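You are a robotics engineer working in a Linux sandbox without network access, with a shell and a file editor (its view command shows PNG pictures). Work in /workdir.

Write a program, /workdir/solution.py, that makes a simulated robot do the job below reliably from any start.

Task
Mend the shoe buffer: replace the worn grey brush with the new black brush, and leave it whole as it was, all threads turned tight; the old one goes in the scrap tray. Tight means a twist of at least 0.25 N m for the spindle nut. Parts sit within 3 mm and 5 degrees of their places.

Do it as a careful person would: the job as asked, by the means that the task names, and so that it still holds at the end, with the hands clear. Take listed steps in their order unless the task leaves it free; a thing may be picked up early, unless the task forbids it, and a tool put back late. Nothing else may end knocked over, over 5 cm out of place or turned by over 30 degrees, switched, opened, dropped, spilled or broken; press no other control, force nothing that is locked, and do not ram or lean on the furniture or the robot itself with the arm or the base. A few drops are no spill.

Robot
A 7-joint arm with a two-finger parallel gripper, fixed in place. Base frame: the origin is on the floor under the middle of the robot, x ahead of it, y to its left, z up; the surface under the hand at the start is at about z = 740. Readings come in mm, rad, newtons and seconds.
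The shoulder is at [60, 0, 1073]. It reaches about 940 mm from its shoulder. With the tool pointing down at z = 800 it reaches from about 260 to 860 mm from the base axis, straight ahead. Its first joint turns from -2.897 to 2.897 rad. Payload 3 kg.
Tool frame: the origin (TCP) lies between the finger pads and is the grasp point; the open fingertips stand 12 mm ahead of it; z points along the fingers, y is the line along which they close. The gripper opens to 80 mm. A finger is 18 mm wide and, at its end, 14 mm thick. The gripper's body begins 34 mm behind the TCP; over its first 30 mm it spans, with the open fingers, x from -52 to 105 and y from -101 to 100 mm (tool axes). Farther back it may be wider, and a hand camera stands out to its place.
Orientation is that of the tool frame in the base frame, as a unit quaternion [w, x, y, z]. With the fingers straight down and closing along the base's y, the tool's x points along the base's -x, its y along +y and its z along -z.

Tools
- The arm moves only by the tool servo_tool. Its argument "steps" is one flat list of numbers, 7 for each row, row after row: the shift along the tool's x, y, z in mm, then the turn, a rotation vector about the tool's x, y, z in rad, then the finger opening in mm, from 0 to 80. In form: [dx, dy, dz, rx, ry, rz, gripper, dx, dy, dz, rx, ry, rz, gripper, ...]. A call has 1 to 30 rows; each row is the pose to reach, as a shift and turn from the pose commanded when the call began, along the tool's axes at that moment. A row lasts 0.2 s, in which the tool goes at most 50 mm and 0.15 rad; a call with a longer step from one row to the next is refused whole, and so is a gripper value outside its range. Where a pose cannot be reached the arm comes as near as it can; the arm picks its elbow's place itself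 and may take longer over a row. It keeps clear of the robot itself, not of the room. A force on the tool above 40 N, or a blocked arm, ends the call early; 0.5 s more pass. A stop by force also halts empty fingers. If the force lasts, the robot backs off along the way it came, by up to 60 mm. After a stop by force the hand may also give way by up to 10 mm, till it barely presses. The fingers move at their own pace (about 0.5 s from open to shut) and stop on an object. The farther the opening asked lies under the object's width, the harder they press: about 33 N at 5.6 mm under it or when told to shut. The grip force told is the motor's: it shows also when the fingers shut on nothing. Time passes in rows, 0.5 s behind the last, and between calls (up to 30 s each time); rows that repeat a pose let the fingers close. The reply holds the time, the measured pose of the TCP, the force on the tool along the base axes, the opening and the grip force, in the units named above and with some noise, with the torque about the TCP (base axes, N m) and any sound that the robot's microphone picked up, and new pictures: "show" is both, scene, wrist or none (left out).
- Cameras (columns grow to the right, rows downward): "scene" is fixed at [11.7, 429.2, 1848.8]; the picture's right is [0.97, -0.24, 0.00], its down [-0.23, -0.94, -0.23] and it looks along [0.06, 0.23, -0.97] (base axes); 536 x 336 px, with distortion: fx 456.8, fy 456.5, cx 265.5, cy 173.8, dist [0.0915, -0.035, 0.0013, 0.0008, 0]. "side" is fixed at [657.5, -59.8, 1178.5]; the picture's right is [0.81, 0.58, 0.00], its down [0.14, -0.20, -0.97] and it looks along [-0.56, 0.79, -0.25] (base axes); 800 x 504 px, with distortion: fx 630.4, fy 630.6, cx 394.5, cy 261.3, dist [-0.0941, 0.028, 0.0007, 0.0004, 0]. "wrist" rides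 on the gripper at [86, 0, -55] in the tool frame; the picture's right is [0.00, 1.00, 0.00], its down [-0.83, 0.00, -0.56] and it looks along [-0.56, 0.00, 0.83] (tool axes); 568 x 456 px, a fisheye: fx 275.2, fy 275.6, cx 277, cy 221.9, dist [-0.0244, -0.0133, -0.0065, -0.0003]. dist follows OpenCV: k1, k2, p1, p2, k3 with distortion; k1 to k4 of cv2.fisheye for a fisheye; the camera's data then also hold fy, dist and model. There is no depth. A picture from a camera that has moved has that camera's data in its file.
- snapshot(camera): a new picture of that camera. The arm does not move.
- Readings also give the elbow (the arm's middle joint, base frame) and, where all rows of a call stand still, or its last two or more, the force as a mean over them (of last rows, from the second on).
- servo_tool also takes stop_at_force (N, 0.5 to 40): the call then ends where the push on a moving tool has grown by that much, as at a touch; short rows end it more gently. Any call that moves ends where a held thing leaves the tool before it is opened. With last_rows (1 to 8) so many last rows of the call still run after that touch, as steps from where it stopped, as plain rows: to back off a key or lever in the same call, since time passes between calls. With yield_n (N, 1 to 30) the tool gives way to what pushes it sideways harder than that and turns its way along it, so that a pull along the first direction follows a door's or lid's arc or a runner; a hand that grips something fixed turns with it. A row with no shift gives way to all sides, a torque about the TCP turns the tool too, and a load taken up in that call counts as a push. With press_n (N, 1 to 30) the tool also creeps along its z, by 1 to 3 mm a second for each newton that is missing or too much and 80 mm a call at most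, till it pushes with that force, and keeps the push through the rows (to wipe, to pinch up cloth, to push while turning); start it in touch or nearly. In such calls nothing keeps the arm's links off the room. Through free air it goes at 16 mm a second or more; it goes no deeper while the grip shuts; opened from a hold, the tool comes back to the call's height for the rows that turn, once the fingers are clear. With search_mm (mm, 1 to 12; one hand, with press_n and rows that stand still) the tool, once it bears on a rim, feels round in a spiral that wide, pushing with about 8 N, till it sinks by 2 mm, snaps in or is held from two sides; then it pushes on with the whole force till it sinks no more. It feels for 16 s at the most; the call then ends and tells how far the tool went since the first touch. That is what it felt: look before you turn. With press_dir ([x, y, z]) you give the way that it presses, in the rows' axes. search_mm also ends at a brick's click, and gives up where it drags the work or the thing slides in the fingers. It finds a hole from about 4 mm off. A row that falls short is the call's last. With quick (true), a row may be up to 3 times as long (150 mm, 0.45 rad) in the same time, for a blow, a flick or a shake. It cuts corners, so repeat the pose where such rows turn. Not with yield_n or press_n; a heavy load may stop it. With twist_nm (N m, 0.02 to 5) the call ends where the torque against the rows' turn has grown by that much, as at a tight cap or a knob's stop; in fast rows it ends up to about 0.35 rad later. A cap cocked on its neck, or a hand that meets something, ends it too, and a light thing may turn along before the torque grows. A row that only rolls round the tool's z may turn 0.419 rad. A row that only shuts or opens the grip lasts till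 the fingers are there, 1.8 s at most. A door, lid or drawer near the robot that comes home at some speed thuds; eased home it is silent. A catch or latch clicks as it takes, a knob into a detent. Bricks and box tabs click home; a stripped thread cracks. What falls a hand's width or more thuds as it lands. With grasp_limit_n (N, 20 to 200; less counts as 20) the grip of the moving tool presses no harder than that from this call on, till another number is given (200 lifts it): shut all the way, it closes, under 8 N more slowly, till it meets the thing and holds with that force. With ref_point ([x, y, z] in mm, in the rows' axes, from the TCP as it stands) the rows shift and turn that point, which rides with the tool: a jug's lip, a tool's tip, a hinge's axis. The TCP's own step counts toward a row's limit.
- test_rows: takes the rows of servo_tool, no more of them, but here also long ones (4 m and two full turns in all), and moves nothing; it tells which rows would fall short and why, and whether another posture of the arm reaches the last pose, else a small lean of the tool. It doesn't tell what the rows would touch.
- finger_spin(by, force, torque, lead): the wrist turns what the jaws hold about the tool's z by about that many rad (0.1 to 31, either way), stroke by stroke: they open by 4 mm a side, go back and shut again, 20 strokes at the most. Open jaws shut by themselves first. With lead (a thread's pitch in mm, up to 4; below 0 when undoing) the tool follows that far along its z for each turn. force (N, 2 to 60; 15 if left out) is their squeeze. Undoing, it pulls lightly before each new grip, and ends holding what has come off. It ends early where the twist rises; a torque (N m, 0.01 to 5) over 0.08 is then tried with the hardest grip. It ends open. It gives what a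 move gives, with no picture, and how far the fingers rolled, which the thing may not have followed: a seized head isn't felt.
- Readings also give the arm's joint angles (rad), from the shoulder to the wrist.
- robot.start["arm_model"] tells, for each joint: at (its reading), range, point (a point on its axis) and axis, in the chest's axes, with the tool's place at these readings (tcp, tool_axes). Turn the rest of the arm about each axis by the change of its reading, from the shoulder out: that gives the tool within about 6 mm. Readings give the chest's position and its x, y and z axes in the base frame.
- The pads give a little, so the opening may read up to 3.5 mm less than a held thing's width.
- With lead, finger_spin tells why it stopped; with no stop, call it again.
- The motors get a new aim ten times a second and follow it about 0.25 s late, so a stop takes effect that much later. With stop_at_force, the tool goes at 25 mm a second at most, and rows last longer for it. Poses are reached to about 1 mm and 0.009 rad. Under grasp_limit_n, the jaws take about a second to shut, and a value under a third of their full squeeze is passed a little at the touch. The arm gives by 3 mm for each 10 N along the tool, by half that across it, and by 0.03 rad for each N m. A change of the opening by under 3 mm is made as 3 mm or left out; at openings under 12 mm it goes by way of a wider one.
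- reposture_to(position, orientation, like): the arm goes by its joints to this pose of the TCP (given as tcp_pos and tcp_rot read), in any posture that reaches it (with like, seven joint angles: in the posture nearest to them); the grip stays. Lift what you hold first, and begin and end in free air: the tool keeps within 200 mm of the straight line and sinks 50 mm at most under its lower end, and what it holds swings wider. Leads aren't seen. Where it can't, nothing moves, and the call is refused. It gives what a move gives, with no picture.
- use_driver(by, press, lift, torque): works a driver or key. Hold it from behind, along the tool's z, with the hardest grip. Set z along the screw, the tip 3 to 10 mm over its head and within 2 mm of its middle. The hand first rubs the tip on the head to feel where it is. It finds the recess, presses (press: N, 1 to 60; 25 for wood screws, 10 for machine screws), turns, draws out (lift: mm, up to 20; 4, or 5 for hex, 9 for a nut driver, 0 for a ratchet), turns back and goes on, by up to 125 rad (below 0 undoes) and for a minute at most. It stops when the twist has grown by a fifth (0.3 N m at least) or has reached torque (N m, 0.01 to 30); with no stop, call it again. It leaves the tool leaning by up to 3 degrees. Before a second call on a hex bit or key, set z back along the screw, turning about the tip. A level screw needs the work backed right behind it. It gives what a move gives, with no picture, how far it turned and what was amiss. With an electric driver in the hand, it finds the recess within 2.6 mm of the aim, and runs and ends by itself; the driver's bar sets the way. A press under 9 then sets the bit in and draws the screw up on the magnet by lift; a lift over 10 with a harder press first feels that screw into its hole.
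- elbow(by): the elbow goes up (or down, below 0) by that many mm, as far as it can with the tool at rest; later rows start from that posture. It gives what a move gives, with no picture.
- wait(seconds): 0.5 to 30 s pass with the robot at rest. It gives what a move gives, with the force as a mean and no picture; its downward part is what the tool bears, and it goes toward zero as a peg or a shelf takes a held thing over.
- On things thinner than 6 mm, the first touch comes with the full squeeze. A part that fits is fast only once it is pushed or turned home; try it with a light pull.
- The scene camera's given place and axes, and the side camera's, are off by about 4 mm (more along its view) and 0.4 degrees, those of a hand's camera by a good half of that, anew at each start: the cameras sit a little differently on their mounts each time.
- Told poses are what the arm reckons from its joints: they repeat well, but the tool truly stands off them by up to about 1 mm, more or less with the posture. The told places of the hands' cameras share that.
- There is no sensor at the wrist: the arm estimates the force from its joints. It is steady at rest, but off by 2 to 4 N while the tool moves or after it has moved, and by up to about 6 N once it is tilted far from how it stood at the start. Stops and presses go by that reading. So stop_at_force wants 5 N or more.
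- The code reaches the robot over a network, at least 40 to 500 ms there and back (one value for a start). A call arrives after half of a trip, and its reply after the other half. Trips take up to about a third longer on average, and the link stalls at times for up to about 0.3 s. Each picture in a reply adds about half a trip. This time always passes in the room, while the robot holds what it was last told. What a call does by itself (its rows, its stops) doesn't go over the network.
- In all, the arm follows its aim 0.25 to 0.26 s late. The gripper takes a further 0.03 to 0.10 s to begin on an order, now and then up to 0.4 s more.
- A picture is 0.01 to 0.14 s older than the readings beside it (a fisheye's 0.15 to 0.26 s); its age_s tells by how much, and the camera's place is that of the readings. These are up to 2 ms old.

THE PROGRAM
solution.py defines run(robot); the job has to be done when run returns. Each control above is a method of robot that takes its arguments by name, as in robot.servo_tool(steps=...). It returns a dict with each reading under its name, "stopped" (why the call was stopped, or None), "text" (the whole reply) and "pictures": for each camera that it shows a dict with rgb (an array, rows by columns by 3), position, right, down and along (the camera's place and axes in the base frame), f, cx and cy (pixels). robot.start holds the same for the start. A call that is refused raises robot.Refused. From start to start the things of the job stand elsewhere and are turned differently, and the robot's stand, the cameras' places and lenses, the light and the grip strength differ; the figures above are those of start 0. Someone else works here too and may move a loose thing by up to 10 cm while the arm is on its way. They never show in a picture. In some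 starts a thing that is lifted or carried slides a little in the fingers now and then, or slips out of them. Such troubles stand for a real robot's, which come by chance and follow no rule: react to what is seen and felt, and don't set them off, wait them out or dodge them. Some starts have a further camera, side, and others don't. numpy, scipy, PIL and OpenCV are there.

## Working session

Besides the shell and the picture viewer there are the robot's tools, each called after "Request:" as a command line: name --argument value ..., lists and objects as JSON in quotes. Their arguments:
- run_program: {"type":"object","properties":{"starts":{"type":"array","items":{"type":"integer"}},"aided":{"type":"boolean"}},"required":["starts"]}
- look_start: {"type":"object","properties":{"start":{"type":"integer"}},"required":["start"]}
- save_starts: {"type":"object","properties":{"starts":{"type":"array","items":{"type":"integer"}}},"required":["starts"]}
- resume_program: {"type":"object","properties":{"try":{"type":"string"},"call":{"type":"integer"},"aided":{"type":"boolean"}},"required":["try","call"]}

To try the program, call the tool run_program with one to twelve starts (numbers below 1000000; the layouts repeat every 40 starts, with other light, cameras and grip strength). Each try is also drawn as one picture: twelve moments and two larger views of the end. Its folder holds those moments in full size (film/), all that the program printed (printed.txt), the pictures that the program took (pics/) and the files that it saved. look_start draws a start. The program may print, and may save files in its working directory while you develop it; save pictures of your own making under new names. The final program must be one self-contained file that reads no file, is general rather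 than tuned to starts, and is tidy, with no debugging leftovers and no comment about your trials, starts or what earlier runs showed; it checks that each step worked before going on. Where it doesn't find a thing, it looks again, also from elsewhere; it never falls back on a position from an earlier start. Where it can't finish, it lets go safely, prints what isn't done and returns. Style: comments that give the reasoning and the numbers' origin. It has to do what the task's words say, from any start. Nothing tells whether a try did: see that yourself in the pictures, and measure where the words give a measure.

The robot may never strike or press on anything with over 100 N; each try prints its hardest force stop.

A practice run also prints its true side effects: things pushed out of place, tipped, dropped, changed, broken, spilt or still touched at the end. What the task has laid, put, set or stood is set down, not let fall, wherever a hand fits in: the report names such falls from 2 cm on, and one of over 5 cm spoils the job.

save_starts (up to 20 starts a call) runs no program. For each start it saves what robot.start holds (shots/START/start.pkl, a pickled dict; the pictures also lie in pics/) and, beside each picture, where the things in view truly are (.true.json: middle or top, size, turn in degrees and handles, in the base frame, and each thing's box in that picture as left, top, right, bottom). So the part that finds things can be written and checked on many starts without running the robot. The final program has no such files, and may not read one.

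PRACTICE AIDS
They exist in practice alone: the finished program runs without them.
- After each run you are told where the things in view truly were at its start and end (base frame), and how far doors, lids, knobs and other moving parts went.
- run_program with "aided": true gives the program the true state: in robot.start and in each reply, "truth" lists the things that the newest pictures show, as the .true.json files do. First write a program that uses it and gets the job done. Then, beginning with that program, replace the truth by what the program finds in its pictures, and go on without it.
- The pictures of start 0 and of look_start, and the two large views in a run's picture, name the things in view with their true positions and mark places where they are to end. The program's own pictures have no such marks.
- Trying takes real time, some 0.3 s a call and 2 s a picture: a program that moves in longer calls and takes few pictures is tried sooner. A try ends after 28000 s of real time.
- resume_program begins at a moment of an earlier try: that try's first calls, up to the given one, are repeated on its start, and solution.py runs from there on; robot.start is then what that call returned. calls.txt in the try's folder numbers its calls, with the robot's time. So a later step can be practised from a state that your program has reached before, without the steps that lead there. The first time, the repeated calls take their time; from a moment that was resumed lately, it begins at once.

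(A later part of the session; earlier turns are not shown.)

```bash
cd /workdir; cat src/d_arm.py
```

```text
# ---------------------------------------------------------------- planning the arm's way

SHOULDER = np.array([60.0, 0.0])
ROBOT = (Thing('shoulder', (Solid((110,), 0, 400),), pose=standing(SHOULDER, TABLE)),
         Thing('camera mast', (Solid((35,), 0, 1100),), pose=standing((-167, 163), TABLE)))
OPEN = 70.0                 # the fingers then pass the widest grip with 12 mm to spare on each side
TRAVEL = TABLE + 205        # grasp point of an empty hand: its fingertips pass 15 mm over the nut
CARRY = TABLE + STUD_TOP + 20   # foot of a carried part
TILTS = (-0.35, 0, TILT / 2, TILT)  # at the table: beyond these the camera or the motor box comes too near it

# Balls (x, y, z, radius in the tool frame) that cover the hand. The fingers feel their way and need no margin.
FINGERS = grid((-6, 6), (-OPEN / 2 - 7, OPEN / 2 + 7), (9, -8), [1])
BODY = np.r_[grid([0], (-OPEN / 2 - 14, OPEN / 2 + 14), [-22], [13]),       # the fingers' roots
             grid((-11, 11), span(91, 26), (-44, -85), [11]),               # their housing
             grid([-42], (-15, 15), (-54, -66), [11]),                      # the motor box
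             [[90, 0, -65, 24], [55, 0, -80, 12], [0, -55, -120, 33]],      # the camera, its arm, the plug
             grid([0], [0], (-130, -170, -207), [52])]                      # the wrist


def bearing(xy):
    """The direction from the shoulder to a place."""
    return np.arctan2(xy[1] - SHOULDER[1], xy[0] - SHOULDER[0])


def heading(azimuth):
    return np.array([np.cos(azimuth), np.sin(azimuth)])


def hand_pose(xy, z, azimuth, tilt=0.0):
    """The hand with its camera toward azimuth and its fingers leaning that way by tilt."""
    return standing(xy, z, azimuth) @ frame(turn=(0, -tilt, 0)) @ frame(turn=(np.pi, 0, 0))


def azimuth_of(hand):
    return np.arctan2(hand[..., 0, 1], -hand[..., 1, 1])


def tilt_of(hand):
    return np.arctan2(hand[2, 0], -hand[2, 2])


def grip_pose(part, azimuth, tilt):
    """The hand about the part, with the pads' lowest corner 2 mm over its ledge or over what it lies on."""
    middle = part.middle(part.pose)
    hand = hand_pose(middle, middle[2], azimuth, tilt) @ frame((0, 0, -3.5))
    normal, level = UP, part.lowest(part.pose)
    if part.ledge:
        normal, level = part.pose[:3, 2], part.pose[:3, 2] @ part.pose[:3, 3] + part.ledge
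    corners = apply(hand, grid((-9, 9), [0], [12]))     # the pads reach 12 mm ahead and 9 mm to each side
    return frame(normal * max(level + 2 - (corners @ normal).min(), 0)) @ hand


def righting_tilt(axis):
    """The hand's tilt at which a held part stands upright; axis is the part's, in the tool frame."""
    return np.arctan2(axis[0], -axis[2])


def resting_pose(part, grip):
    """The held part on a floor at the origin, as upright as it gets before the hand's body meets that floor."""
    for tilt in np.linspace(righting_tilt(grip[:3, 2]), 0, 90):
        hand = hand_pose((0, 0), 0, 0, tilt)
        pose = hand @ grip
        if (apply(hand, BODY[:, :3])[:, 2] - BODY[:, 3]).min() > part.lowest(pose) + 5:
            break
    return frame(-np.r_[pose[:2, 3], part.lowest(pose)]) @ pose


def blend(start, end, share, long_way=False):
    """The hand part of the way from start to end: it turns about the vertical and leans evenly."""
    turn = wrap(azimuth_of(end) - azimuth_of(start))
    if long_way:
        turn = turn - np.copysign(2 * np.pi, turn)
    turn = turn[..., None] * UP
    lean = turn_of(frame(turn=-turn) @ end @ inv(start))
    pose = frame(turn=share * turn) @ frame(turn=share * lean) @ start
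    pose[..., :3, 3] = (1 - share) * start[..., :3, 3] + share * end[..., :3, 3]
    return pose


def ways(start, goal, height):
    """Two routes that go up to the height, across and down to the goal, turning one way or the other."""
    up, over = (at_height(pose, max(pose[2, 3], height)) for pose in (start, goal))
    return [[up, blend(up, over, 0.5, long_way), over, goal] for long_way in (False, True)]


def steps_between(start, end, shift, turn):
    """Poses from start to end that are no farther apart than shift and turn."""
    count = np.maximum(norm(end[..., :3, 3] - start[..., :3, 3], axis=-1) / shift,
                       norm(turn_of(inv(start) @ end), axis=-1) / turn * 1.1)
    count = max(1, int(np.ceil(count.max())))
    return [blend(start, end, (k + 1) / count) for k in range(count)]


class Arm:
    """Foresees the postures in which the arm follows a path. The robot takes the least joint motion."""

    def __init__(self, start):
        model, chest = start['arm_model'], np.array(start['chest position'])
        self.rest = np.array(model['at'])
        self.low, self.high = np.array(model['range'], float).T
        self.low[3] = 0.5       # the elbow's offset makes the arm longest here; straighter it gains nothing
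        self.points = model['point'] + chest
        self.axes = model['axis'] / norm(model['axis'], axis=1, keepdims=True)
        self.tool = frame(model['tcp'] + chest)
        self.tool[:3, :3] = np.transpose(model['tool_axes'])

    def links(self, joints):
        """For a stack of postures: the tool's pose, and a point on and the direction of each joint's axis."""
        pose = np.tile(np.eye(4), (len(joints), 1, 1))
        points, axes = [], []
        for point, axis, turn in zip(self.points, self.axes, (joints - self.rest).T):
            points.append(apply(pose, point[None])[:, 0])
            axes.append(pose[:, :3, :3] @ axis)
            pose = pose @ frame(point, np.outer(turn, axis)) @ frame(-point)
        return pose @ self.tool, np.stack(points, 1), np.stack(axes, 1)

    def reach(self, joints, goal):
        """Postures near those given that put the tool at the goals, and whether they do."""
        for _ in range(4):
            tool, points, axes = self.links(joints)
            # 300 mm count as 1 rad.
            miss = np.c_[(goal - tool)[:, :3, 3] / 300, turn_of(goal @ inv(tool))]
            effect = np.dstack([np.cross(axes, tool[:, None, :3, 3] - points) / 300, axes])
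            step = effect @ np.linalg.solve(effect.swapaxes(1, 2) @ effect + 1e-3 * np.eye(6), miss[..., None])
            joints = np.clip(joints + np.clip(step[..., 0], -0.4, 0.4), self.low, self.high)
        return joints, norm(miss, axis=1) < 0.01

    def slack(self, joints):
        """How far postures are from a limit. Near zero the sixth joint lines up its neighbours, which then spin."""
        return np.c_[joints - self.low, self.high - joints, 0.15 + np.abs(joints[:, 5])].min(1)

    def balls(self, joints):
        """Middles and radii of balls that cover the forearm from the elbow to the wrist."""
        _, points, axes = self.links(joints)
        elbow, wrist = points[:, 3], points[:, 5]
        middles = [elbow + share * (wrist - elbow) for share in (0, 0.25, 0.5, 0.75, 1)]
        middles += [wrist + side * 80 * axes[:, 5] for side in (-1, 1)]
        return np.stack(middles, 1), np.array([90, 90, 80, 80, 60, 50, 50])

    def costs(self, joints, routes, hand, obstacles):
        """What each route (a list of tool poses, all as long) costs; infinite where it cannot be gone.

        hand: its balls. Right over the spindle the grips are clear of the stack by their design, but by
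        less than the balls can show.
        """
        routes = np.array(routes)
        alive = np.arange(len(routes))
        joints = np.tile(joints, (len(routes), 1))
        motion, slack, room = np.zeros(len(routes)), np.ones(len(routes)), np.full(len(routes), 30.0)
        for leg in range(routes.shape[1] - 1):
            for tool in steps_between(routes[:, leg], routes[:, leg + 1], 60, 0.3):
                tool, before = tool[alive], joints[alive]
                after, reached = self.reach(before, tool)
                joints[alive] = after
                motion[alive] += norm(after - before, axis=1)
                # A route may begin at a joint's limit, as long as it leads away from it.
                free = np.where(self.slack(after) < self.slack(before) - 0.005, self.slack(after), 1)
                slack[alive] = np.minimum(slack[alive], free)
                middles, radii = self.balls(after)
                gap = (middles[..., 2] - radii).min(1) - TABLE
                middles = np.concatenate([middles, apply(tool, hand[:, :3])], 1)
                radii = np.r_[radii, hand[:, 3]]
                for thing in obstacles:
                    beside = norm(tool[:, :2, 3] - thing.xy, axis=1) > 8
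                    gap = np.minimum(gap, np.where(beside, (thing.distance(middles) - radii).min(1), np.inf))
                room[alive] = np.minimum(room[alive], gap)
                alive = alive[reached & (free > 0.05) & (gap > 4)]
                if not len(alive):
                    return np.full(len(routes), np.inf)
        slack = np.minimum(slack, self.slack(joints))
        cost = np.full(len(routes), np.inf)
        cost[alive] = (0.1 * motion + 6 * np.maximum(0.5 - slack, 0) + 3 * (1 - room / 30) ** 2)[alive]
        return cost


# ---------------------------------------------------------------- moving the hand

class Hand:
    """The robot's controls, in poses of the base frame."""

    def __init__(self, robot):
        self.robot = robot
        self.mount = np.eye(4)      # the wrist camera's true pose in its told frame
        self.opening = OPEN
        self.held = None            # the part in the fingers
        self.note(robot.start)

    def note(self, reply):
        """Takes over a reply's readings and returns why the call was stopped."""
        w, x, y, z = reply['tcp_rot']
        self.pose = frame(reply['tcp_pos'], Rotation.from_quat([x, y, z, w]).as_rotvec())
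        self.joints = np.array(reply['joint angles'])
        self.width = reply['gripper_width']
        self.reply = reply
        if self.held and self.width < GRIPS[0]:
            part, self.held = self.held, None
            part.pose, part.place = standing(self.pose[:2, 3], TABLE), 'lost'
            raise Setback(f'the {part.name} has left the fingers')
        return reply['stopped']

    def rows(self, poses):
        steps = inv(self.pose) @ np.array(poses)
        return np.c_[steps[:, :3, 3], turn_of(steps), np.full(len(steps), self.opening)].ravel().tolist()

    def follow(self, poses, **options):
        """Runs through poses that are a row apart. Returns why it was stopped, or None."""
        while poses:
            # The rows of a call give their turn from its start, which must stay under half a turn.
            turned = norm(turn_of(inv(self.pose) @ np.array(poses[:29])), axis=1) > 2.8
            count = turned.argmax() if turned.any() else len(turned)
            rows, poses = self.rows(poses[:count] + [poses[count - 1]]), poses[count:]
            stopped = self.note(self.robot.servo_tool(steps=rows, **options))
            if 'out of reach' in self.reply['text']:
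                raise Setback('the arm fell short of a pose')
            if stopped:
                return stopped
        return None

    def travel(self, *poses, step=35):
        """Goes through free air by way of these poses."""
        rows, last = [], self.pose
        for pose in poses:
            if np.abs(pose - last).max() > 1e-3:
                rows += steps_between(last, pose, step, 0.13)
            last = pose
        stopped = self.follow(rows)
        if stopped:
            raise Setback(stopped)

    def settle(self, pose, within):
        """A move ends up to 1 mm off its aim, by chance; it is repeated till it ends within that many mm."""
        for _ in range(5):
            miss = inv(pose) @ self.pose
            if norm((self.pose - pose)[:3, 3] * (1, 1, 0.5)) < within and norm(turn_of(miss)) < 0.015 * within:
                break
            self.travel(pose, step=15)

    def feel(self, pose, step, force):
        """Goes to the pose by step a row, unless it meets that force first. Returns whether it did."""
        return bool(self.follow(steps_between(self.pose, pose, step, 0.03), stop_at_force=force))

    def stand(self, rows=1, **options):
        return self.note(self.robot.servo_tool(steps=self.rows([self.pose] * rows), **options))

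    def press_down(self, force, **options):
        self.stand(3, press_n=force, press_dir=(-self.pose[2, :3]).tolist(), **options)

    def open(self):
        self.held, self.opening = None, OPEN
        self.stand(3)

    def shut(self):
        self.opening = 0.0
        self.stand(4)

    def spin(self, **arguments):
        stopped = self.note(self.robot.finger_spin(**arguments))
        self.opening = min(self.width, OPEN)
        return stopped or ''

    def look(self):
        """A wrist picture, taken after a row at rest since the picture is a quarter second old."""
        self.stand(show='wrist')
        return Picture(self.reply['pictures']['wrist'], self.mount, self.pose, self.width)

    def look_from_above(self):
        return Picture(self.robot.snapshot(camera='scene')['pictures']['scene'])

    def reposture(self, pose, like):
        x, y, z, w = Rotation.from_matrix(pose[:3, :3]).as_quat().tolist()
        self.note(self.robot.reposture_to(position=pose[:3, 3].tolist(), orientation=[w, x, y, z], like=like))
```

```bash
cd /workdir; head -c 28000 src/e_job.py
```

```text
# ---------------------------------------------------------------- the job

TOUCH = 8.0         # N that count as a touch: the force reading drifts by up to 4 N on the move
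MOVED = 130.0       # how far round its last place a thing is looked for: it may be moved by 100 mm
TIGHT = 0.5         # N m: twice what the task asks, since the torque reading drifts by some tenths of that
ROUND = np.radians(np.arange(0, 360, 15))
SETBACKS = 15


class Job:
    def __init__(self, robot):
        self.hand, self.arm = Hand(robot), Arm(robot.start)
        self.stack = make_stack()
        self.nut = self.stack[0]
        self.worn, self.fresh = make_brush('worn grey brush', 'grey'), make_brush('black brush', 'black')
        self.parts = (*self.stack, self.worn, self.fresh)
        self.tray = make_tray()
        self.base = Thing('base', BASE, place='spindle')
        self.fixtures = []
        self.spots = None       # places on the bare table
        self.grip = None        # the held part's pose in the tool frame
        self.tight = False

    # ------------------------------------------------ getting about

    def obstacles(self, but=None):
        return [thing for thing in (*self.fixtures, self.base, self.tray, *self.parts)
                if thing is not but and thing.pose is not None and thing.place not in ('hand', 'lost')]

    def cheapest(self, routes, part=None, grip=None, drawbacks=0):
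        """The index of the best of these routes from the present pose, or None.

        part is the one that the hand goes for, or carries with the grip given.
        """
        balls = np.r_[FINGERS, BODY]
        if grip is not None:
            rim = apply(grip, loop((part.radius,), part.height)[0][::4])
            balls = np.r_[balls, np.c_[rim, np.zeros(len(rim))]]
        costs = drawbacks + self.arm.costs(self.hand.joints, [[self.hand.pose] + route for route in routes],
                                           balls, self.obstacles(part))
        return costs.argmin() if np.isfinite(costs.min()) else None

    def go(self, *poses):
        """Takes the empty hand to the best of these poses in free air. Returns whether there was a way."""
        routes = [route for pose in poses for route in ways(self.hand.pose, pose, TRAVEL)]
        best = self.cheapest(routes)
        if best is not None:
            self.hand.travel(*routes[best])
        return best is not None

    def safe_height(self):
        """Where the hand and what it holds are over everything."""
        if not self.hand.held:
            return TRAVEL
        return max(TRAVEL, CARRY + self.hand.pose[2, 3] - self.hand.held.lowest(self.hand.pose @ self.grip))

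    def rise(self):
        if not self.hand.held and self.hand.opening < OPEN:
            self.hand.open()
        if self.hand.pose[2, 3] < self.safe_height() - 3:
            self.hand.travel(at_height(self.hand.pose, self.safe_height()), step=12)

    def go_home(self, direction):
        """To a plain posture with the elbow up, in front of and over everything in that direction."""
        direction = np.clip(direction, -1.8, 1.8)       # farther round, the arm comes near the mast
        home = hand_pose(SHOULDER + 480 * heading(direction), TABLE + 360, direction + np.pi)
        if self.hand.pose[2, 3] < home[2, 3] - 20:
            # A change of posture swings wide, so the hand first gets higher than the leaflet.
            level = hand_pose(home[:2, 3], home[2, 3], azimuth_of(self.hand.pose), tilt_of(self.hand.pose))
            with suppress(Setback):
                self.hand.travel(at_height(self.hand.pose, max(self.hand.pose[2, 3], TABLE + 250)), level)
        self.hand.reposture(home, [float(direction), -0.2, 0, 2.2, 0, 1.1, 0])

    # ------------------------------------------------ looking

    def lookouts(self, direction):
        """Pictures of the whole table, from the wrist and from above, with the arm in different places."""
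        for turn in (0, -0.7, 0.7):
            self.go_home(direction + turn)
            yield self.hand.look()
            yield self.hand.look_from_above()

    def look(self):
        """A wrist picture; loose things that it shows in a new place are noted there."""
        picture = self.hand.look()
        for thing in self.obstacles():
            if thing.place == 'table' and thing.rings and has_left(picture, thing):
                pose = locate(picture, thing, thing.xy, MOVED)
                thing.pose = thing.pose if pose is None else pose
        return picture

    def look_at(self, xy):
        """A picture of that place from 300 mm above, with nothing in the way; None where the arm can't get there."""
        direction = bearing(xy)
        reach = np.clip(norm(xy - SHOULDER) - 100, 400, 700)
        pose = hand_pose(SHOULDER + reach * heading(direction), TABLE + 320, direction + np.pi)
        if not self.go(pose):
            self.go_home(direction)
            if not self.go(pose):
                return None
        return self.look()

    def find_buffer(self, scene):
        """A picture of the buffer from above, and its place to about 10 mm."""
        for picture in chain([scene], self.lookouts(0.5)):
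            for score, xy in sightings([picture], WHOLE_BUFFER, SHOULDER, 900, ground=None):
                if score < 0.35:
                    break
                self.go_home(bearing(xy))
                overview = self.look_at(xy)
                if overview:
                    score, xy = sightings([overview], WHOLE_BUFFER, xy, MOVED, ground=None)[0]
                    if score > 0.45:
                        return overview, xy
        raise Stuck('the buffer was not found')

    def survey(self, scene):
        """Measures the buffer and the wrist camera, and finds the leaflet, the free table and the loose things."""
        overview, xy = self.find_buffer(scene)
        away = bearing(xy)
        # The wrist can turn from a quarter turn one way to half a turn the other way of facing the robot.
        round_trip = [hand_pose(xy, TRAVEL, away + quarters * QUARTER) for quarters in (1, 2, 3, 4)]
        pictures = [overview]
        for pose in round_trip:
            self.hand.travel(pose)
            pictures.append(self.hand.look())
        buffer, self.hand.mount, share = calibrate(pictures, standing(xy, TABLE))
        if share < 0.74:
            raise Setback('the buffer could not be measured')
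        pictures = [scene] + [picture.remounted(self.hand.mount) for picture in pictures]
        if buffer[:2, 1] @ heading(away) < 0:
            buffer = buffer @ frame(turn=np.pi * UP)
        self.base.pose = buffer
        for part in (*self.stack, self.worn):
            part.pose, part.place = buffer @ frame(part.seat * UP), 'spindle'
        self.fixtures = [*ROBOT, locate_leaflet(pictures, buffer)]
        self.spots = bare_spots(pictures, self.base.xy)
        for thing in (self.fresh, self.tray):
            poses = (locate(picture, thing, self.base.xy, 450) for picture in pictures[1:])
            thing.pose = next((pose for pose in poses if pose is not None), None)
            if thing.pose is None:
                self.search(thing)

    def search(self, thing):
        """Looks for a thing round its last place, and then all over the table."""
        last = self.base.xy if thing.pose is None else thing.xy
        tried = []
        for picture in chain([self.look_at(last)], self.lookouts(bearing(self.base.xy))):
            for score, xy in sightings([picture], thing, last, 600, ground=None) if picture else ():
                if score > 0.3 and all(norm(xy - other) > 30 for other in tried):
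                    tried.append(xy)
                    if self.examine(thing, xy):
                        return
        if not self.examine(thing, self.base.xy):
            raise Stuck(f'the {thing.name} was not found')

    def examine(self, thing, xy):
        """Looks at a place from two sides. Returns whether the thing is there, however it lies."""
        pictures, azimuths = [], ROUND
        for _ in range(2):
            if not self.go(*(hand_pose(xy, TRAVEL + 20, azimuth) for azimuth in azimuths)):
                return False
            pictures.append(self.look())
            azimuths = ROUND[np.cos(ROUND - azimuth_of(self.hand.pose)) < 0]
        pose = locate(pictures[1], thing, xy, 60) if thing is self.tray else locate_astray(pictures, thing, xy)
        if pose is None:
            return False
        thing.pose, thing.place = pose, 'astray'
        if norm(thing.middle(pose)[:2] - self.base.xy) < 8:
            thing.place = 'spindle'
        elif lean_of(pose) < 0.08 and pose[2, 3] < TABLE + 2.5:
            thing.place = 'table'
        return True

    def relocate(self, part):
        """Looks at a part that the hand is over, and notes its pose."""
        picture = self.look()
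        if part.place == 'table':
            pose = locate(picture, part, part.xy, MOVED)
        elif part.place == 'spindle' and lean_of(part.pose) < 0.04:
            height = None if part is self.nut else (part.pose - self.base.pose)[2, 3]
            pose = locate_on_spindle(picture, part, self.base.pose, height)
        else:
            pose, share = fit(picture, part, part.pose, (1, 1, 1, 0.02, 0.02, 0.1))
            pose = pose if share > 0.5 else None
        if pose is None:
            part.place = 'lost'
            raise Setback(f'the {part.name} is not where it was')
        part.pose = pose

    def measure_grip(self):
        """Sees how the held part lies in the fingers. Returns whether it could."""
        picture = self.look()
        pose = locate_held(picture, self.hand.held, self.hand.pose @ self.grip)
        if pose is not None:
            self.grip = inv(self.hand.pose) @ pose
        return pose is not None

    # ------------------------------------------------ taking

    def seats(self, part):
        """The poses that a part may have in its seat: four for a square hole, any for the nut."""
        turns = ROUND[::2] if part is self.nut else ROUND[::6]
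        return self.base.pose @ frame(part.seat * UP, np.outer(turns, UP))

    def best_grip(self, part, grips, onward=False):
        """Of grips (azimuth, tilt, drawback): the best one's azimuth and tilt, and the route to it; or None.

        With onward, the arm must also have a way from there to the part's seat.
        """
        choices, grip = [], None
        for azimuth, tilt, drawback in grips:
            hold = grip_pose(part, azimuth, tilt)
            height = max(TRAVEL, CARRY + hold[2, 3] - part.lowest(part.pose))
            sequels = [[]]
            if onward:
                grip = inv(hold) @ part.pose
                sequels = [way for seat in self.seats(part) for way in ways(hold, seat @ inv(grip), height)]
            choices += [(azimuth, tilt, route + sequel, drawback)
                        for route in ways(self.hand.pose, hold, height) for sequel in sequels]
        if not choices:
            return None
        *_, routes, drawbacks = zip(*choices)
        best = self.cheapest(routes, part, grip, np.array(drawbacks))
        return None if best is None else choices[best][:3]

    def plan_grip(self, part, goal):
        """The grip that serves the goal best, as best_grip gives it."""
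        axis = part.pose[:3, 2]
        azimuths = ROUND + np.arctan2(axis[1], axis[0])
        if part.place == 'spindle' or (goal == 'spindle' and lean_of(part.pose) < 0.1):
            # A leaning hand has few ways to stand at the spindle, so its grip must suit one of them.
            plan = self.best_grip(part, grid(azimuths, [part.tilt], [0]), onward=goal == 'spindle' and part.tilt > 0)
            if plan or part.place == 'spindle':
                return plan
        # Any other grip can still take the part to a better place, and should set it as upright as can be.
        grips = []
        for azimuth, tilt in grid(azimuths, TILTS):
            in_hand = axis @ hand_pose((0, 0), 0, azimuth, tilt)[:3, :3]
            # The pads must lie flat on its round side, and can get at a hub only from the hub's side.
            if abs(in_hand[1]) < 0.1 and (in_hand[2] < -0.5 or not part.ledge):
                righting = righting_tilt(in_hand)
                grips.append((azimuth, tilt, abs(tilt) + 20 * abs(righting - np.clip(righting, TILTS[0], TILTS[-1]))))
        return self.best_grip(part, grips)

    def approach(self, part, goal):
        """Brings the open hand round the part, unless the part turns out to be elsewhere."""
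        plan = self.plan_grip(part, goal)
        if plan is None:
            self.go_home(bearing(part.xy))
            plan = self.plan_grip(part, goal)
        if plan is None:
            raise Stuck(f'the arm has no way to grip the {part.name}')
        azimuth, tilt, route = plan
        planned = part.pose
        self.hand.travel(*route[:3])
        self.relocate(part)
        if norm((part.pose - planned)[:3, 3]) > 15:
            raise Setback(f'the {part.name} has been moved')
        self.close_in(part, azimuth, tilt)

    def close_in(self, part, azimuth, tilt):
        """Takes a last look from 45 mm above the grip and feels down to it."""
        expected = part.pose
        above = frame(45 * UP) @ grip_pose(part, azimuth, tilt)
        if self.hand.pose[2, 3] > above[2, 3] + 5:
            self.hand.settle(at_height(above, self.hand.pose[2, 3]), 1.5)
        self.hand.travel(above, step=15)
        self.relocate(part)
        if norm((part.pose - expected)[:2, 3]) > 8:
            raise Setback(f'the {part.name} has been moved')
        hold = grip_pose(part, azimuth, tilt)
        if self.hand.feel(hold, 3, TOUCH) and self.hand.pose[2, 3] > hold[2, 3] + 5:
            raise Setback(f'the fingers met something over the {part.name}')
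        self.hand.settle(hold, 1.0)

    def take(self, part, goal):
        self.approach(part, goal)
        if part is self.nut and part.place == 'spindle':
            self.unscrew()
        else:
            self.hand.shut()
        if not GRIPS[0] < self.hand.width < GRIPS[1]:
            raise Setback(f'the fingers shut to {self.hand.width} mm, which is not the {part.name}')
        self.grip = inv(self.hand.pose) @ part.pose
        self.hand.held, part.place = part, 'hand'
        self.rise()

    def unscrew(self):
        """Turns the nut till it is off its thread and held. It has 6 turns, and a call makes 2 to 3."""
        self.tight = False
        for _ in range(7):
            grip = inv(self.hand.pose) @ self.nut.pose
            if 'come off' in self.hand.spin(by=-31, force=30, torque=1.5, lead=-PITCH):
                self.nut.pose = self.hand.pose @ grip
                self.hand.shut()
                return
            # Each call leaves the hand a little off the axis.
            self.close_in(self.nut, azimuth_of(self.hand.pose), 0)
        raise Stuck('the spindle nut does not come off')

    # ------------------------------------------------ putting

    def parking(self, part):
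        """The free spots of the table for the part, the best first.

        The fingers need 45 mm beside it. A leaning hand is low for 140 mm behind them, so that much is
        better left round the things that need one, and round the tray.
        """
        reach = norm(self.spots - SHOULDER, axis=1)
        free = (reach > 540) & (reach < 760) if part.tilt else (reach > 400) & (reach < 720)
        drawback = norm(self.spots - self.hand.pose[:2, 3], axis=1)
        for thing in self.obstacles():
            gap = thing.distance(np.c_[self.spots, np.full(len(self.spots), TABLE + 2)]) - part.radius
            free &= gap > 45
            if part.tilt or thing.tilt or thing is self.tray:
                drawback += 3 * np.maximum(140 - gap, 0)
        return self.spots[free][np.argsort(drawback[free])]

    def carry(self, targets):
        """Carries the held part to right over the best of these poses. Returns that one's index, or None."""
        routes = [route for target in targets
                  for route in ways(self.hand.pose, target @ inv(self.grip), self.safe_height())]
        best = self.cheapest(routes, self.hand.held, self.grip)
        if best is None:
            return None
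        self.hand.travel(*routes[best][:3])
        return best // 2

    def lay(self, places, floor, azimuths):
        """Sets the held part down at the best of these places. Returns whether the arm had a way to one."""
        part = self.hand.held
        spots = np.array([standing(xy, floor, azimuth) for xy in places for azimuth in azimuths])
        targets = spots @ resting_pose(part, self.grip)
        best = self.carry(targets)
        if best is None:
            return False
        self.hand.travel(frame(45 * UP) @ targets[best] @ inv(self.grip), step=20)
        self.measure_grip()     # it may have slid on the way
        target = spots[best] @ resting_pose(part, self.grip)
        self.hand.feel(frame(-UP) @ target @ inv(self.grip), 3, TOUCH)
        if part.lowest(self.hand.pose @ self.grip) > floor + 7:
            self.spots = self.spots[norm(self.spots - target[:2, 3], axis=1) > 60]
            raise Setback(f'something is in the way under the {part.name}')
        self.hand.open()
        part.pose, part.place = standing(target[:2, 3], floor, yaw_of(target)), 'table'
        self.rise()
        return True

    def park(self):
        """Sets the held part on the table. One that was taken from its side tips onto its face there."""
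        part = self.hand.held
        spots = self.parking(part)
        for first in range(0, len(spots), 8):
            if self.lay(spots[first:first + 8], TABLE, ROUND[::2]):
                return self.relocate(part)
        raise Stuck(f'there is no place to put the {part.name} down')

    def scrap(self):
        """Lays the held brush in the middle of the tray. Returns whether the arm had a way there."""
        if not self.lay([self.tray.xy], TABLE + TRAY_FLOOR, ROUND):
            return False
        picture = self.hand.look()
        tray = locate(picture, self.tray, self.tray.xy, MOVED)
        brush = locate(picture, self.worn, self.worn.xy, MOVED, TABLE + TRAY_FLOOR, None)
        # The tray's inside leaves the brush 12 mm each way.
        if tray is None or brush is None or np.abs((inv(tray) @ brush)[:2, 3]).max() > 20:
            self.worn.place = self.tray.place = 'lost'
            raise Setback('the worn brush is not seen in the tray')
        self.tray.pose, self.worn.pose, self.worn.place = tray, brush, 'tray'
        return True

    def sits_well(self, part):
        """Whether the held part lies so that the hand's body will pass the spindle, and is still well held."""
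        meant = inv(grip_pose(replace(part, pose=np.eye(4)), 0, part.tilt))
        slide = (part.middle(self.grip) - part.middle(meant)) @ meant[:3, :3]
        return norm(slide[:2]) < 3 and -7 < slide[2] < 3 and self.grip[:3, 2] @ meant[:3, 2] > np.cos(0.1)

    def slide_on(self, seat):
        """Lowers the held part from just over the stud. Returns whether it got down to the seat."""
        part, hold = self.hand.held, seat @ inv(self.grip)
        # The nut rests on the thread's start, about half way up the stud.
        end = STUD_TOP - 4 if part is self.nut else part.seat + 4

        def foot():
            return part.seat + (self.hand.pose - hold)[2, 3]

        line = frame((STUD_TOP + 4 - part.seat) * UP) @ hold
        self.hand.settle(line, 0.5)
        for _ in range(3):
            # Slowly past the stud's tip and the square's shoulder, where it may catch.
            for height, step in ((max(SQUARE_TOP - 6, part.seat), 2), (part.seat - 1, 3)):
                if foot() > height + 1 and self.hand.feel(at_height(line, hold[2, 3] + height - part.seat), step, TOUCH):
                    break
            if foot() < end:
                return True
            caught = foot()
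            self.hand.press_down(TOUCH, search_mm=3)
            if foot() > caught - 4:
                return False
            line = self.hand.pose
        return foot() < end

    def mount(self):
        """Puts the held part on the spindle. Returns whether its grip and the arm allowed that."""
        part = self.hand.held
        best = self.carry(self.seats(part)) if self.sits_well(part) else None
        if best is None:
            return False
        seat = self.seats(part)[best]
        # The hole takes 3 degrees either way; more than that is made up by trying to both sides.
        for twist in (0, 0, 0.04, -0.04):
            if not (self.measure_grip() and self.sits_well(part)):
                return False
            if self.slide_on(seat @ frame(turn=twist * UP)):
                break
            self.rise()
        else:
            return False
        part.pose, part.place = self.hand.pose @ self.grip if part is self.nut else seat, 'spindle'
        if part is self.nut:
            self.tighten()
        else:
            self.hand.open()
            self.rise()
            self.relocate(part)
        return True

    def tighten(self):
        """Runs the nut down its thread till the torque is reached, and sees that it lies on the plate."""
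        self.hand.held = None
        for _ in range(7):
            if 'torque asked for' in self.hand.spin(by=31, force=20, torque=TIGHT, lead=PITCH):
                self.rise()
                self.relocate(self.nut)
                self.tight = True
                return
            self.close_in(self.nut, azimuth_of(self.hand.pose), 0)
        raise Setback('the spindle nut does not get tight')

    # ------------------------------------------------ the order of work

    def seated(self, part):
        return (part.place == 'spindle' and abs((part.pose - self.base.pose)[2, 3] - part.seat) < 2.5
                and (part is not self.nut or self.tight))

    def next_move(self):
        """The part that has to move next and where to; None when all is done."""
        if self.worn.place == 'spindle':
            for part in self.stack:
                if part.place != 'table':
                    return part, 'table'
        if self.worn.place != 'tray':
            return self.worn, 'tray'
        for part in (self.fresh, *self.stack[::-1]):
            if not self.seated(part):
                return part, 'spindle'
        return None

    def step(self):
        """Moves one part. Since it starts from where the parts are, it is also the way out of a setback."""
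        self.rise()
        for thing in (self.tray, *self.parts):
            if thing.place == 'lost':
                return self.search(thing)
        part, goal = self.next_move()
        if not self.hand.held:
            self.take(part, goal)
        seen = self.measure_grip()
        if goal == 'table':
            self.park()
        elif not (seen and (self.scrap() if goal == 'tray' else self.mount())):
            self.park()
            raise Setback(f'the {part.name} needs another grip')

    def work(self, scene):
        setbacks = 0
        while self.spots is None or self.next_move():
            try:
                self.survey(scene) if self.spots is None else self.step()
            except (Setback, self.hand.robot.Refused) as setback:
                print(f'Setback: {setback}')
                setbacks += 1
                if setbacks > SETBACKS:
                    raise Stuck('too much went wrong') from setback

    def withdraw(self):
        """Puts down what is still held and takes the hand well clear."""
        self.rise()
        if self.hand.held:
            self.park()
        self.hand.travel(at_height(self.hand.pose, max(self.hand.pose[2, 3], TABLE + 280)))


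def run(robot):
    job = Job(robot)
    try:
        job.work(Picture(robot.start['pictures']['scene']))
        print('Done: the black brush is on, the nut is tight and the worn brush is in the tray.')
    except Stuck as reason:
        print(f'Not done: {reason}.')
    job.withdraw()
```

```bash
cd /workdir; tail -c +28001 src/e_job.py; cat dev/make.sh dev/base.py dev/wrap.py dev/drops.py dev/sub.py
```

```text
#!/bin/bash
cd /workdir
python - "$@" <<'P'
import glob,sys
s='\n\n'.join(open(f).read().rstrip('\n')+'\n' for f in sorted(glob.glob('src/[a-e]_*.py')))
if 'final' not in sys.argv: s+=''.join(open(f'dev/{a}.py').read() for a in sys.argv[1:])+open('dev/wrap.py').read()
open('solution.py','w').write(s); compile(s,'solution.py','exec')
P
import sys,pickle,time,glob; sys.path.insert(0,'/workdir/dev')
exec(''.join(open(f).read() for f in sorted(glob.glob('/workdir/src/[a-e]_*.py'))))
exec(open('/workdir/dev/t1.py').read().split("if __name__")[0].split('\n',2)[2])
from data import start
def load(k,run='012'):
    log=pickle.load(open(f'runs/{run}_start{k}/log.pkl','rb')); T={t['name']:t for t in log[0][1]['truth']}
    return log,T
def views(log,mount=np.eye(4)): return [Picture(r['pictures']['wrist'],mount,toolpose(r),r['gripper_width']) for t,r in log if t=='v']
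class Run:
    def __init__(s,name):
        s.dir=glob.glob(f'/workdir/runs/{name}*')[0] if '_' not in name else f'/workdir/runs/{name}'; d=pickle.load(open(s.dir+'/log.pkl','rb')); s.start=d['start']; s.log={n:(w,r,j) for n,w,r,j in d['log']}
    def shot(s,n,cam='wrist'):
        r=s.start if n==0 else s.log[n][1]
        files=sorted(glob.glob(f'{s.dir}/pics/*_{cam}.png'),key=lambda f:int(f.split('/')[-1].split('_')[0]))
        order=[0]+[k for k,(w,q,j) in s.log.items() if cam in q['pictures']]
        return dict(r['pictures'][cam],rgb=cv2.imread(files[order.index(n)])[...,::-1].copy())
    def pic(s,n):
        w,r,j=s.log[n]
        if 'wrist' not in r['pictures']: return Picture(s.shot(n,'scene'))
        return Picture(s.shot(n),j['mount'],toolpose(r),r['gripper_width'])
    def truth(s,n,name): return next((t for t in s.log[n][1].get('truth',[]) if t['name']==name),None)
    def looks(s): return [n for n,(w,r,j) in s.log.items() if r['pictures']]
nut,plate,disc,spacer=make_stack(); worn=make_brush('worn grey brush','grey'); fresh=make_brush('black brush','black'); tray=make_tray()
THING={t.name:t for t in (nut,plate,disc,spacer,worn,fresh,tray)}
def rebuild(R,n):
    class F: start=R.start
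    job=Job(F); w,r,j=R.log[n]; job.hand.note(r); job.hand.mount=j['mount']; job.base.pose=j['base']; job.grip=j['grip']
    for t in (*job.parts,job.tray):
        t.pose,t.place=j['poses'][t.name]
        if t.name==j['held']: job.hand.held=t
    ns=[k for k in R.looks() if R.log[k][0].startswith('survey') and 'search' not in R.log[k][0]][-5:]
    pics=[Picture(R.shot(0,'scene'))]+[Picture(R.shot(k),j['mount'],toolpose(R.log[k][1]),80) for k in ns]
    job.fixtures=[*ROBOT,locate_leaflet(pics,job.base.pose)]; job.spots=bare_spots(pics,job.base.xy); job.pics=pics
    return job
def overlay(job,p):
    im=p.lens['rgb'].copy()
    for q in p.project(np.c_[job.spots,np.full(len(job.spots),740)]): cv2.circle(im,tuple(q.round().astype(int)),1,(255,0,0),-1)
    cv2.polylines(im,[p.project(apply(job.fixtures[-1].pose,np.array([[-207,-151,0],[207,-151,0],[207,151,0],[-207,151,0.]]))).round().astype(np.int32)],True,(255,0,255),2)
    return im

# ======== development tracing
import sys, pickle, time, traceback
np.set_printoptions(precision=1, suppress=True, linewidth=200)
_run = run
def run(robot):
    out = open('trace.txt', 'w'); log = []; state = dict(n=0, truth={}, job=None); t00 = time.process_time()
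    def say(*a): print(*a, file=out); out.flush()
    def callers():
        f = sys._getframe(2); names = []
        while f:
            if f.f_code.co_name not in ('call', 'run', 'work', 'step', 'follow', 'stand', 'wrapped', '<module>', '<genexpr>') and f.f_globals is globals(): names.append(f.f_code.co_name)
            f = f.f_back
        return '.'.join(names[::-1])
    def strip(r):
        r = dict(r); r['pictures'] = {k: {a: b for a, b in p.items() if a != 'rgb'} for k, p in r.get('pictures', {}).items()}; return r
    class Proxy:
        start = robot.start; Refused = robot.Refused
        def __getattr__(s, name):
            def call(**kw):
                r = getattr(robot, name)(**kw); state['n'] += 1; who = callers()
                job = state['job']
                log.append((state['n'], who, strip(r), job and dict(mount=job.hand.mount, grip=job.grip, held=job.hand.held and job.hand.held.name, base=job.base.pose, poses={t.name: (t.pose, t.place) for t in (*job.parts, job.tray)})))
                for t in r.get('truth', []): state['truth'][t['name']] = (state['n'], t)
                if 'tcp_pos' in r:
                    w, x, y, z = r['tcp_rot']; P = frame(r['tcp_pos'], Rotation.from_quat([x, y, z, w]).as_rotvec())
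                    extra = r['text'].split('chest axes')[1].split('\n', 1)[1:]
                    extra = ' '.join(l for l in ''.join(extra).split('\n') if l and not l.startswith('mean force') and 'picture' not in l)
                    say(f"{state['n']:3d} {r['clock']:5.1f} {who}", P[:3, 3], 'az %.0f t %.1f' % (np.degrees(azimuth_of(P)), np.degrees(tilt_of(P))), 'F', np.array(r['contact_force']), 'w', r['gripper_width'], '|', (r['stopped'] or '')[:60], extra[:200])
                return r
            return call
    def err(thing, pose):
        n, t = state['truth'].get(thing.name, state['truth'].get('scrap') if 'tray' in thing.name else None) or (None, None)
        if n != state['n'] or 'centre' not in t: return ''
        return f"err {apply(pose, np.array([[0, 0, thing.height / 2]]))[0] - t['centre']} yaw {wrap(np.degrees(yaw_of(pose)) - t['yaw'], 90):.1f} true tilt {t['tilt']}"
    def trace(name):
        f = globals()[name]
        def wrapped(picture, thing, *a, **k):
            pose = f(picture, thing, *a, **k)
            if pose is None: say('      ', name, thing.name, None)
            else: say('      ', name, thing.name, pose[:3, 3], 'lean %.1f' % np.degrees(lean_of(pose)), 'share %.2f' % fit(picture, thing, pose, [.1, .1, .1, .001, .001, .001])[1], *(['in tool', (inv(picture.tool) @ pose)[:3, 3]] if 'held' in name else []), err(thing, pose))
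            return pose
        globals()[name] = wrapped
    for name in ('locate', 'locate_on_spindle', 'locate_held'): trace(name)
    cal = globals()['calibrate']
    def wrapped(*a):
        b, m, s = cal(*a); say('       calibrate', b[:3, 3], 'yaw %.1f' % np.degrees(yaw_of(b)), m[:3, 3], 'share %.2f' % s, err(make_stack()[0], b @ frame((0, 0, 156)))); return b, m, s
    globals()['calibrate'] = wrapped
    costs = Arm.costs
    def wrapped(*a):
        t = time.process_time(); c = costs(*a); say('       plan', len(c), 'feasible', np.isfinite(c).sum(), 'best %.2f' % c.min(), '%.1fs' % (time.process_time() - t)); return c
    Arm.costs = wrapped
    init = Job.__init__
    def wrapped(self, r): init(self, r); state['job'] = self
    Job.__init__ = wrapped
    sinit = Setback.__init__
    Setback.__init__ = lambda self, *a: (say('  SETBACK', *a), Exception.__init__(self, *a))[1]
    try:
        _run(Proxy())
    except Exception:
        say(traceback.format_exc()); print(traceback.format_exc()[-600:])
    finally:
        say('cpu %.0f s' % (time.process_time() - t00))
        pickle.dump(dict(start=strip(robot.start), log=log), open('log.pkl', 'wb'))

# ======== dev: drop the parts in odd poses and take two views of each
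import random
def _park(self):
    part = self.hand.held; rng = random.Random(repr(self.base.xy) + part.name)
    spots = self.parking(replace(part, tilt=TILT))
    small = not part.ledge
    tilt0 = tilt_of(self.hand.pose)
    tilt = (rng.choice([1.2, 1.5, 1.9, 2.3]) if tilt0 < .3 else rng.choice([-.5, -.8, 1.6])) if small else tilt0 + rng.choice([-.7, .5])
    for first in range(0, 40, 8):
        targets = [hand_pose(xy, TABLE + 170 + 70 * (tilt > 1.6), az, tilt) @ self.grip for xy in spots[first:first + 8] for az in ROUND[::2]]
        best = self.carry(targets)
        if best is not None: break
        tilt = tilt0 + (tilt - tilt0) * .8
    self.hand.travel(targets[best] @ inv(self.grip))
    xy = self.hand.pose[:2, 3]
    self.hand.open(); self.hand.stand(10); self.rise(); self.go_home(bearing(xy))
    picture = self.look_at(xy)
    t = next((t for t in self.hand.reply['truth'] if t['name'] == part.name), None)
    if t:
        xy = np.array(t['centre'][:2]) + [rng.uniform(-10, 10), rng.uniform(-10, 10)]
        self.examine(part, xy)
        print(part.name, round(tilt, 2), t['centre'], t['tilt'])
    part.pose, part.place = standing(xy, TABLE), 'table'
    part.rings0 = part.rings
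Job.park = _park
Job.look = lambda self: self.hand.look()
def _scrap(self):
    self.park()
    # the envelope: at which height does the empty hand touch the table?
    xy = self.parking(self.fresh)[0]
    for tilt in ([-.52, -.7] if self.base.xy[1] > 300 else [1.0, 1.1]):
        if self.go(*(hand_pose(xy, TABLE + 65, az, tilt) for az in ROUND)):
            self.hand.feel(at_height(self.hand.pose, TABLE + 20), 1.5, 6)
            print('touch', np.degrees(tilt_of(self.hand.pose)), self.hand.pose[2, 3] - TABLE, self.hand.reply['contact_force'], self.hand.reply['stopped'])
            self.rise()
    raise Stuck('end of the experiment')
Job.scrap = _scrap
def sub(f,a,b):
    f='/workdir/src/'+{'a':'a_shapes','b':'b_vision','c':'c_things','d':'d_arm','e':'e_job'}[f]+'.py'
    s=open(f).read(); assert s.count(a)==1,(f,s.count(a),a); open(f,'w').write(s.replace(a,b))
def between(f,a,b,new):
    f='/workdir/src/'+{'a':'a_shapes','b':'b_vision','c':'c_things','d':'d_arm','e':'e_job'}[f]+'.py'
    s=open(f).read(); assert s.count(a)==1,(f,a); i=s.index(a); j=s.index(b,i+1) if b else len(s); open(f,'w').write(s[:i]+new+s[j:])
```

```bash
cd /workdir; for k in 8 9 10 11 12 14 16; do echo "== $k"; cat runs/017_start$k/printed.txt | cut -c1-150; done; cat dev/t1.py | head -40; cat dev/why.py
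```

```text
== 8
spindle nut 2.3 [560.0, 148.0, 749.0] 180
clamp plate 2.3 [601.0, 247.0, 745.0] 0
polishing disc -0.7 [596.0, 524.0, 755.0] 0
spindle spacer -0.5 [711.0, 290.0, 748.0] 0
worn grey brush 1.29 [762.0, -233.0, 759.0] 0
touch 57.339297535625704 20.200000000000045 [-2.3, -3.0, -0.3] None
touch 63.07723500153423 26.299999999999955 [-1.0, -3.4, 0.4] stopped in row 28: the force on the tool changed by as much as was asked; the commanded p
Not done: end of the experiment.
== 9
spindle nut 1.5 [527.0, 410.0, 749.0] 0
clamp plate 1.9 [771.0, -106.0, 745.0] 180
polishing disc 0.5 [556.0, 579.0, 755.0] 0
spindle spacer -0.5 [531.0, -7.0, 748.0] 0
worn grey brush 0.1 [652.0, -295.0, 759.0] 0
touch 57.27143038523984 20.0 [-0.5, 2.0, -1.3] None
touch 63.23826297708741 26.100000000000023 [-0.3, 1.0, -1.1] stopped in row 28: the force on the tool changed by as much as was asked; the commanded p
Not done: end of the experiment.
== 10
spindle nut 2.3 [480.0, 322.0, 749.0] 180
touch 57.27143038523984 20.399999999999977 [-1.1, 1.6, 2.5] None
touch 62.96823037828808 26.299999999999955 [-1.5, 1.2, 2.3] stopped in row 29: the force on the tool changed by as much as was asked; the commanded po
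Not done: end of the experiment.
== 11
spindle nut 2.3 [459.0, 206.0, 749.0] 180
Setback: the clamp plate is not where it was
Not done: the clamp plate was not found.
== 12
touch -29.703443997240566 20.100000000000023 [-0.1, 2.8, 1.7] None
touch -39.949805345568926 24.0 [1.5, 3.5, 2.1] stopped in row 30: the force on the tool changed by as much as was asked; the commanded pose now lies o
Not done: end of the experiment.
== 14
spindle nut 2.3 [498.0, -134.0, 749.0] 0
clamp plate 1.9 [562.0, 405.0, 745.0] 180
polishing disc -0.7 [750.0, -323.0, 755.0] 0
touch 57.25209497013337 19.899999999999977 [2.4, -1.0, 1.6] None
touch 62.74468859563571 25.600000000000023 [1.8, -1.0, 1.8] stopped in row 30: the force on the tool changed by as much as was asked; the commanded po
Not done: end of the experiment.
== 16
Setback: the arm fell short of a pose
Setback: the worn grey brush has been moved
touch -30.015678532075654 20.100000000000023 [0.5, -1.6, -2.8] None
touch -39.309882184993896 22.399999999999977 [-0.4, -2.4, -0.7] stopped in row 2: the force on the tool changed by as much as was asked; the commanded
Not done: end of the experiment.
import sys; sys.path.insert(0,'dev')
exec(open('src/a_shapes.py').read()+open('src/b_vision.py').read())
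from look1 import L
from mont import mont
np.set_printoptions(precision=2,suppress=True,linewidth=200)
def toolpose(r):
    T=np.eye(4); q=r['tcp_rot']; T[:3,:3]=Rotation.from_quat([*q[1:],q[0]]).as_matrix(); T[:3,3]=r['tcp_pos']; return T
def pic(run,tag,k=0,mount=np.eye(4)):
    r=[r for t,r in L(run) if t==tag and 'wrist' in r.get('pictures',{})][k]
    return Picture(r['pictures']['wrist'],mount,toolpose(r),r['gripper_width'])
def draw(p,thing,pose,half=90,s=3):
    M=inv(p.pose)@pose
    pts,found,across,w=p.edges(M,thing,1.5); at=p.pixels(apply(M,pts))
    c=p.pixels(apply(M,np.array([[0,0,thing.height*0.7]])))[0]
    A=np.array([[s,0,(half-c[0])*s],[0,s,(half-c[1])*s]])
    im=p.lens['rgb'].astype(np.float32)*(0.6+0.4*p.usable[...,None])
    im=cv2.warpAffine(im.astype(np.uint8),A,(2*half*s,2*half*s),flags=cv2.INTER_CUBIC)
    for a,f,ww in zip(at,found,w):
        ok=norm(a-f)<1 and ww>.3
        cv2.circle(im,tuple(((a@A[:,:2].T+A[:,2])*16).round().astype(int)),20,(0,255,0) if ok else (255,0,255),-1,cv2.LINE_AA,4)
    return im
def resid(ps,thing,poses):
    out={}
    for p,pose in zip(ps,poses):
        M=inv(p.pose)@pose
        pts,found,across,w=p.edges(M,thing,2.5); at=p.pixels(apply(M,pts))
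        rad=np.c_[pts[:,:2],0*pts[:,0]]; r=norm(rad,axis=1); rad/=r[:,None]
        g=((p.pixels(apply(M,pts+rad))-at)*across).sum(1); gz=((p.pixels(apply(M,pts+[0,0,1]))-at)*across).sum(1); d=((found-at)*across).sum(1)
        for P,a,b,c,ww,rr in zip(pts,g,gz,d,w,r):
            if ww>.3: out.setdefault((round(P[2],1),'hole' if rr<9 else ('box' if rr>53 else round(rr,1)))+((('x' if abs(abs(P[0])-thing.solids[0].half[0])<.01 else 'y'),) if rr>53 else ()),[]).append((a,b,c))
    for k,v in sorted(out.items(),key=str):
        v=np.array(v); w=np.ones(len(v))
        for _ in range(6):
            x=np.linalg.solve(v[:,:2].T*w@v[:,:2]+np.diag([.1,3]),v[:,:2].T*w@v[:,2]); e=v[:,2]-v[:,:2]@x; w=1/(1+(e/.5)**2)
        print('   ',k,len(v),'dr,dz',x,'mad',np.median(abs(e)).round(2))
if __name__=='__main__':
    B=Thing('b',(Solid((67.5,55),0,5,'t'),Solid((47,),5,50),Solid((50,),62,86),Solid((43.7,),116,131.7,'tb'),Solid((18,),132,146),Solid((22.7,),146,155.7,'t'),Solid((18.4,),156,173.8,'t')),hole=(4.5,))
    ps=[pic('003',t) for t in ('over','over2','over3','at','after spin')]
    ims=[draw(p,B,standing((640,230),740,-QUARTER),140,2) for p in ps]
    mont(ims,3,'view/m.png')
exec(open('dev/base.py').read())
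def why(job,route,part,grip):
    balls=hand_balls(OPEN); rim=apply(grip,loop((part.radius,),part.height)[0][::4]); balls=np.r_[balls,np.c_[rim,np.zeros(len(rim))]]
    A=job.arm; q=job.hand.joints[None]; route=[job.hand.pose]+route; worst=(99,)
    for leg,(a,b) in enumerate(zip(route,route[1:])):
        for t in steps_between(a,b,60,.3):
            q,ok=A.reach(q,t[None])
            if not ok[0]: return 'unreached',leg,t[:3,3],q[0]
            m,r=A.balls(q); m=np.r_[m[0],apply(t,balls[:,:3])]; r=np.r_[r,balls[:,3]]
            for th in job.obstacles(part):
                if th.place=='spindle' and norm(t[:2,3]-job.base.xy)<8: continue
                d=th.distance(m)-r
                if d.min()<worst[0]: worst=(round(d.min(),1),th.name,int(d.argmin()),leg)
    return worst,q[0],A.slack(q)
if __name__=='__main__':
  for name,n in (('014_start7',101),('014_start4',90)):
    R=Run(name); j=R.log[n][2]; j['base']=j['base']@frame(turn=QUARTER*UP)
    if j['base'][:2,1]@heading(bearing(j['base'][:2,3]))<0: j['base']=j['base']@frame(turn=np.pi*UP)
    job=rebuild(R,n); print(job.hand.joints)
    for yaw in ROUND:
        g=standing(job.tray.xy,744,yaw)@inv(job.grip); r=ways(job.hand.pose,g,972)[0]
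        if abs(wrap(azimuth_of(g)-bearing(job.tray.xy)))<2: print(np.degrees(wrap(azimuth_of(g)-bearing(job.tray.xy))).round(),why(job,r,job.worn,job.grip))
```

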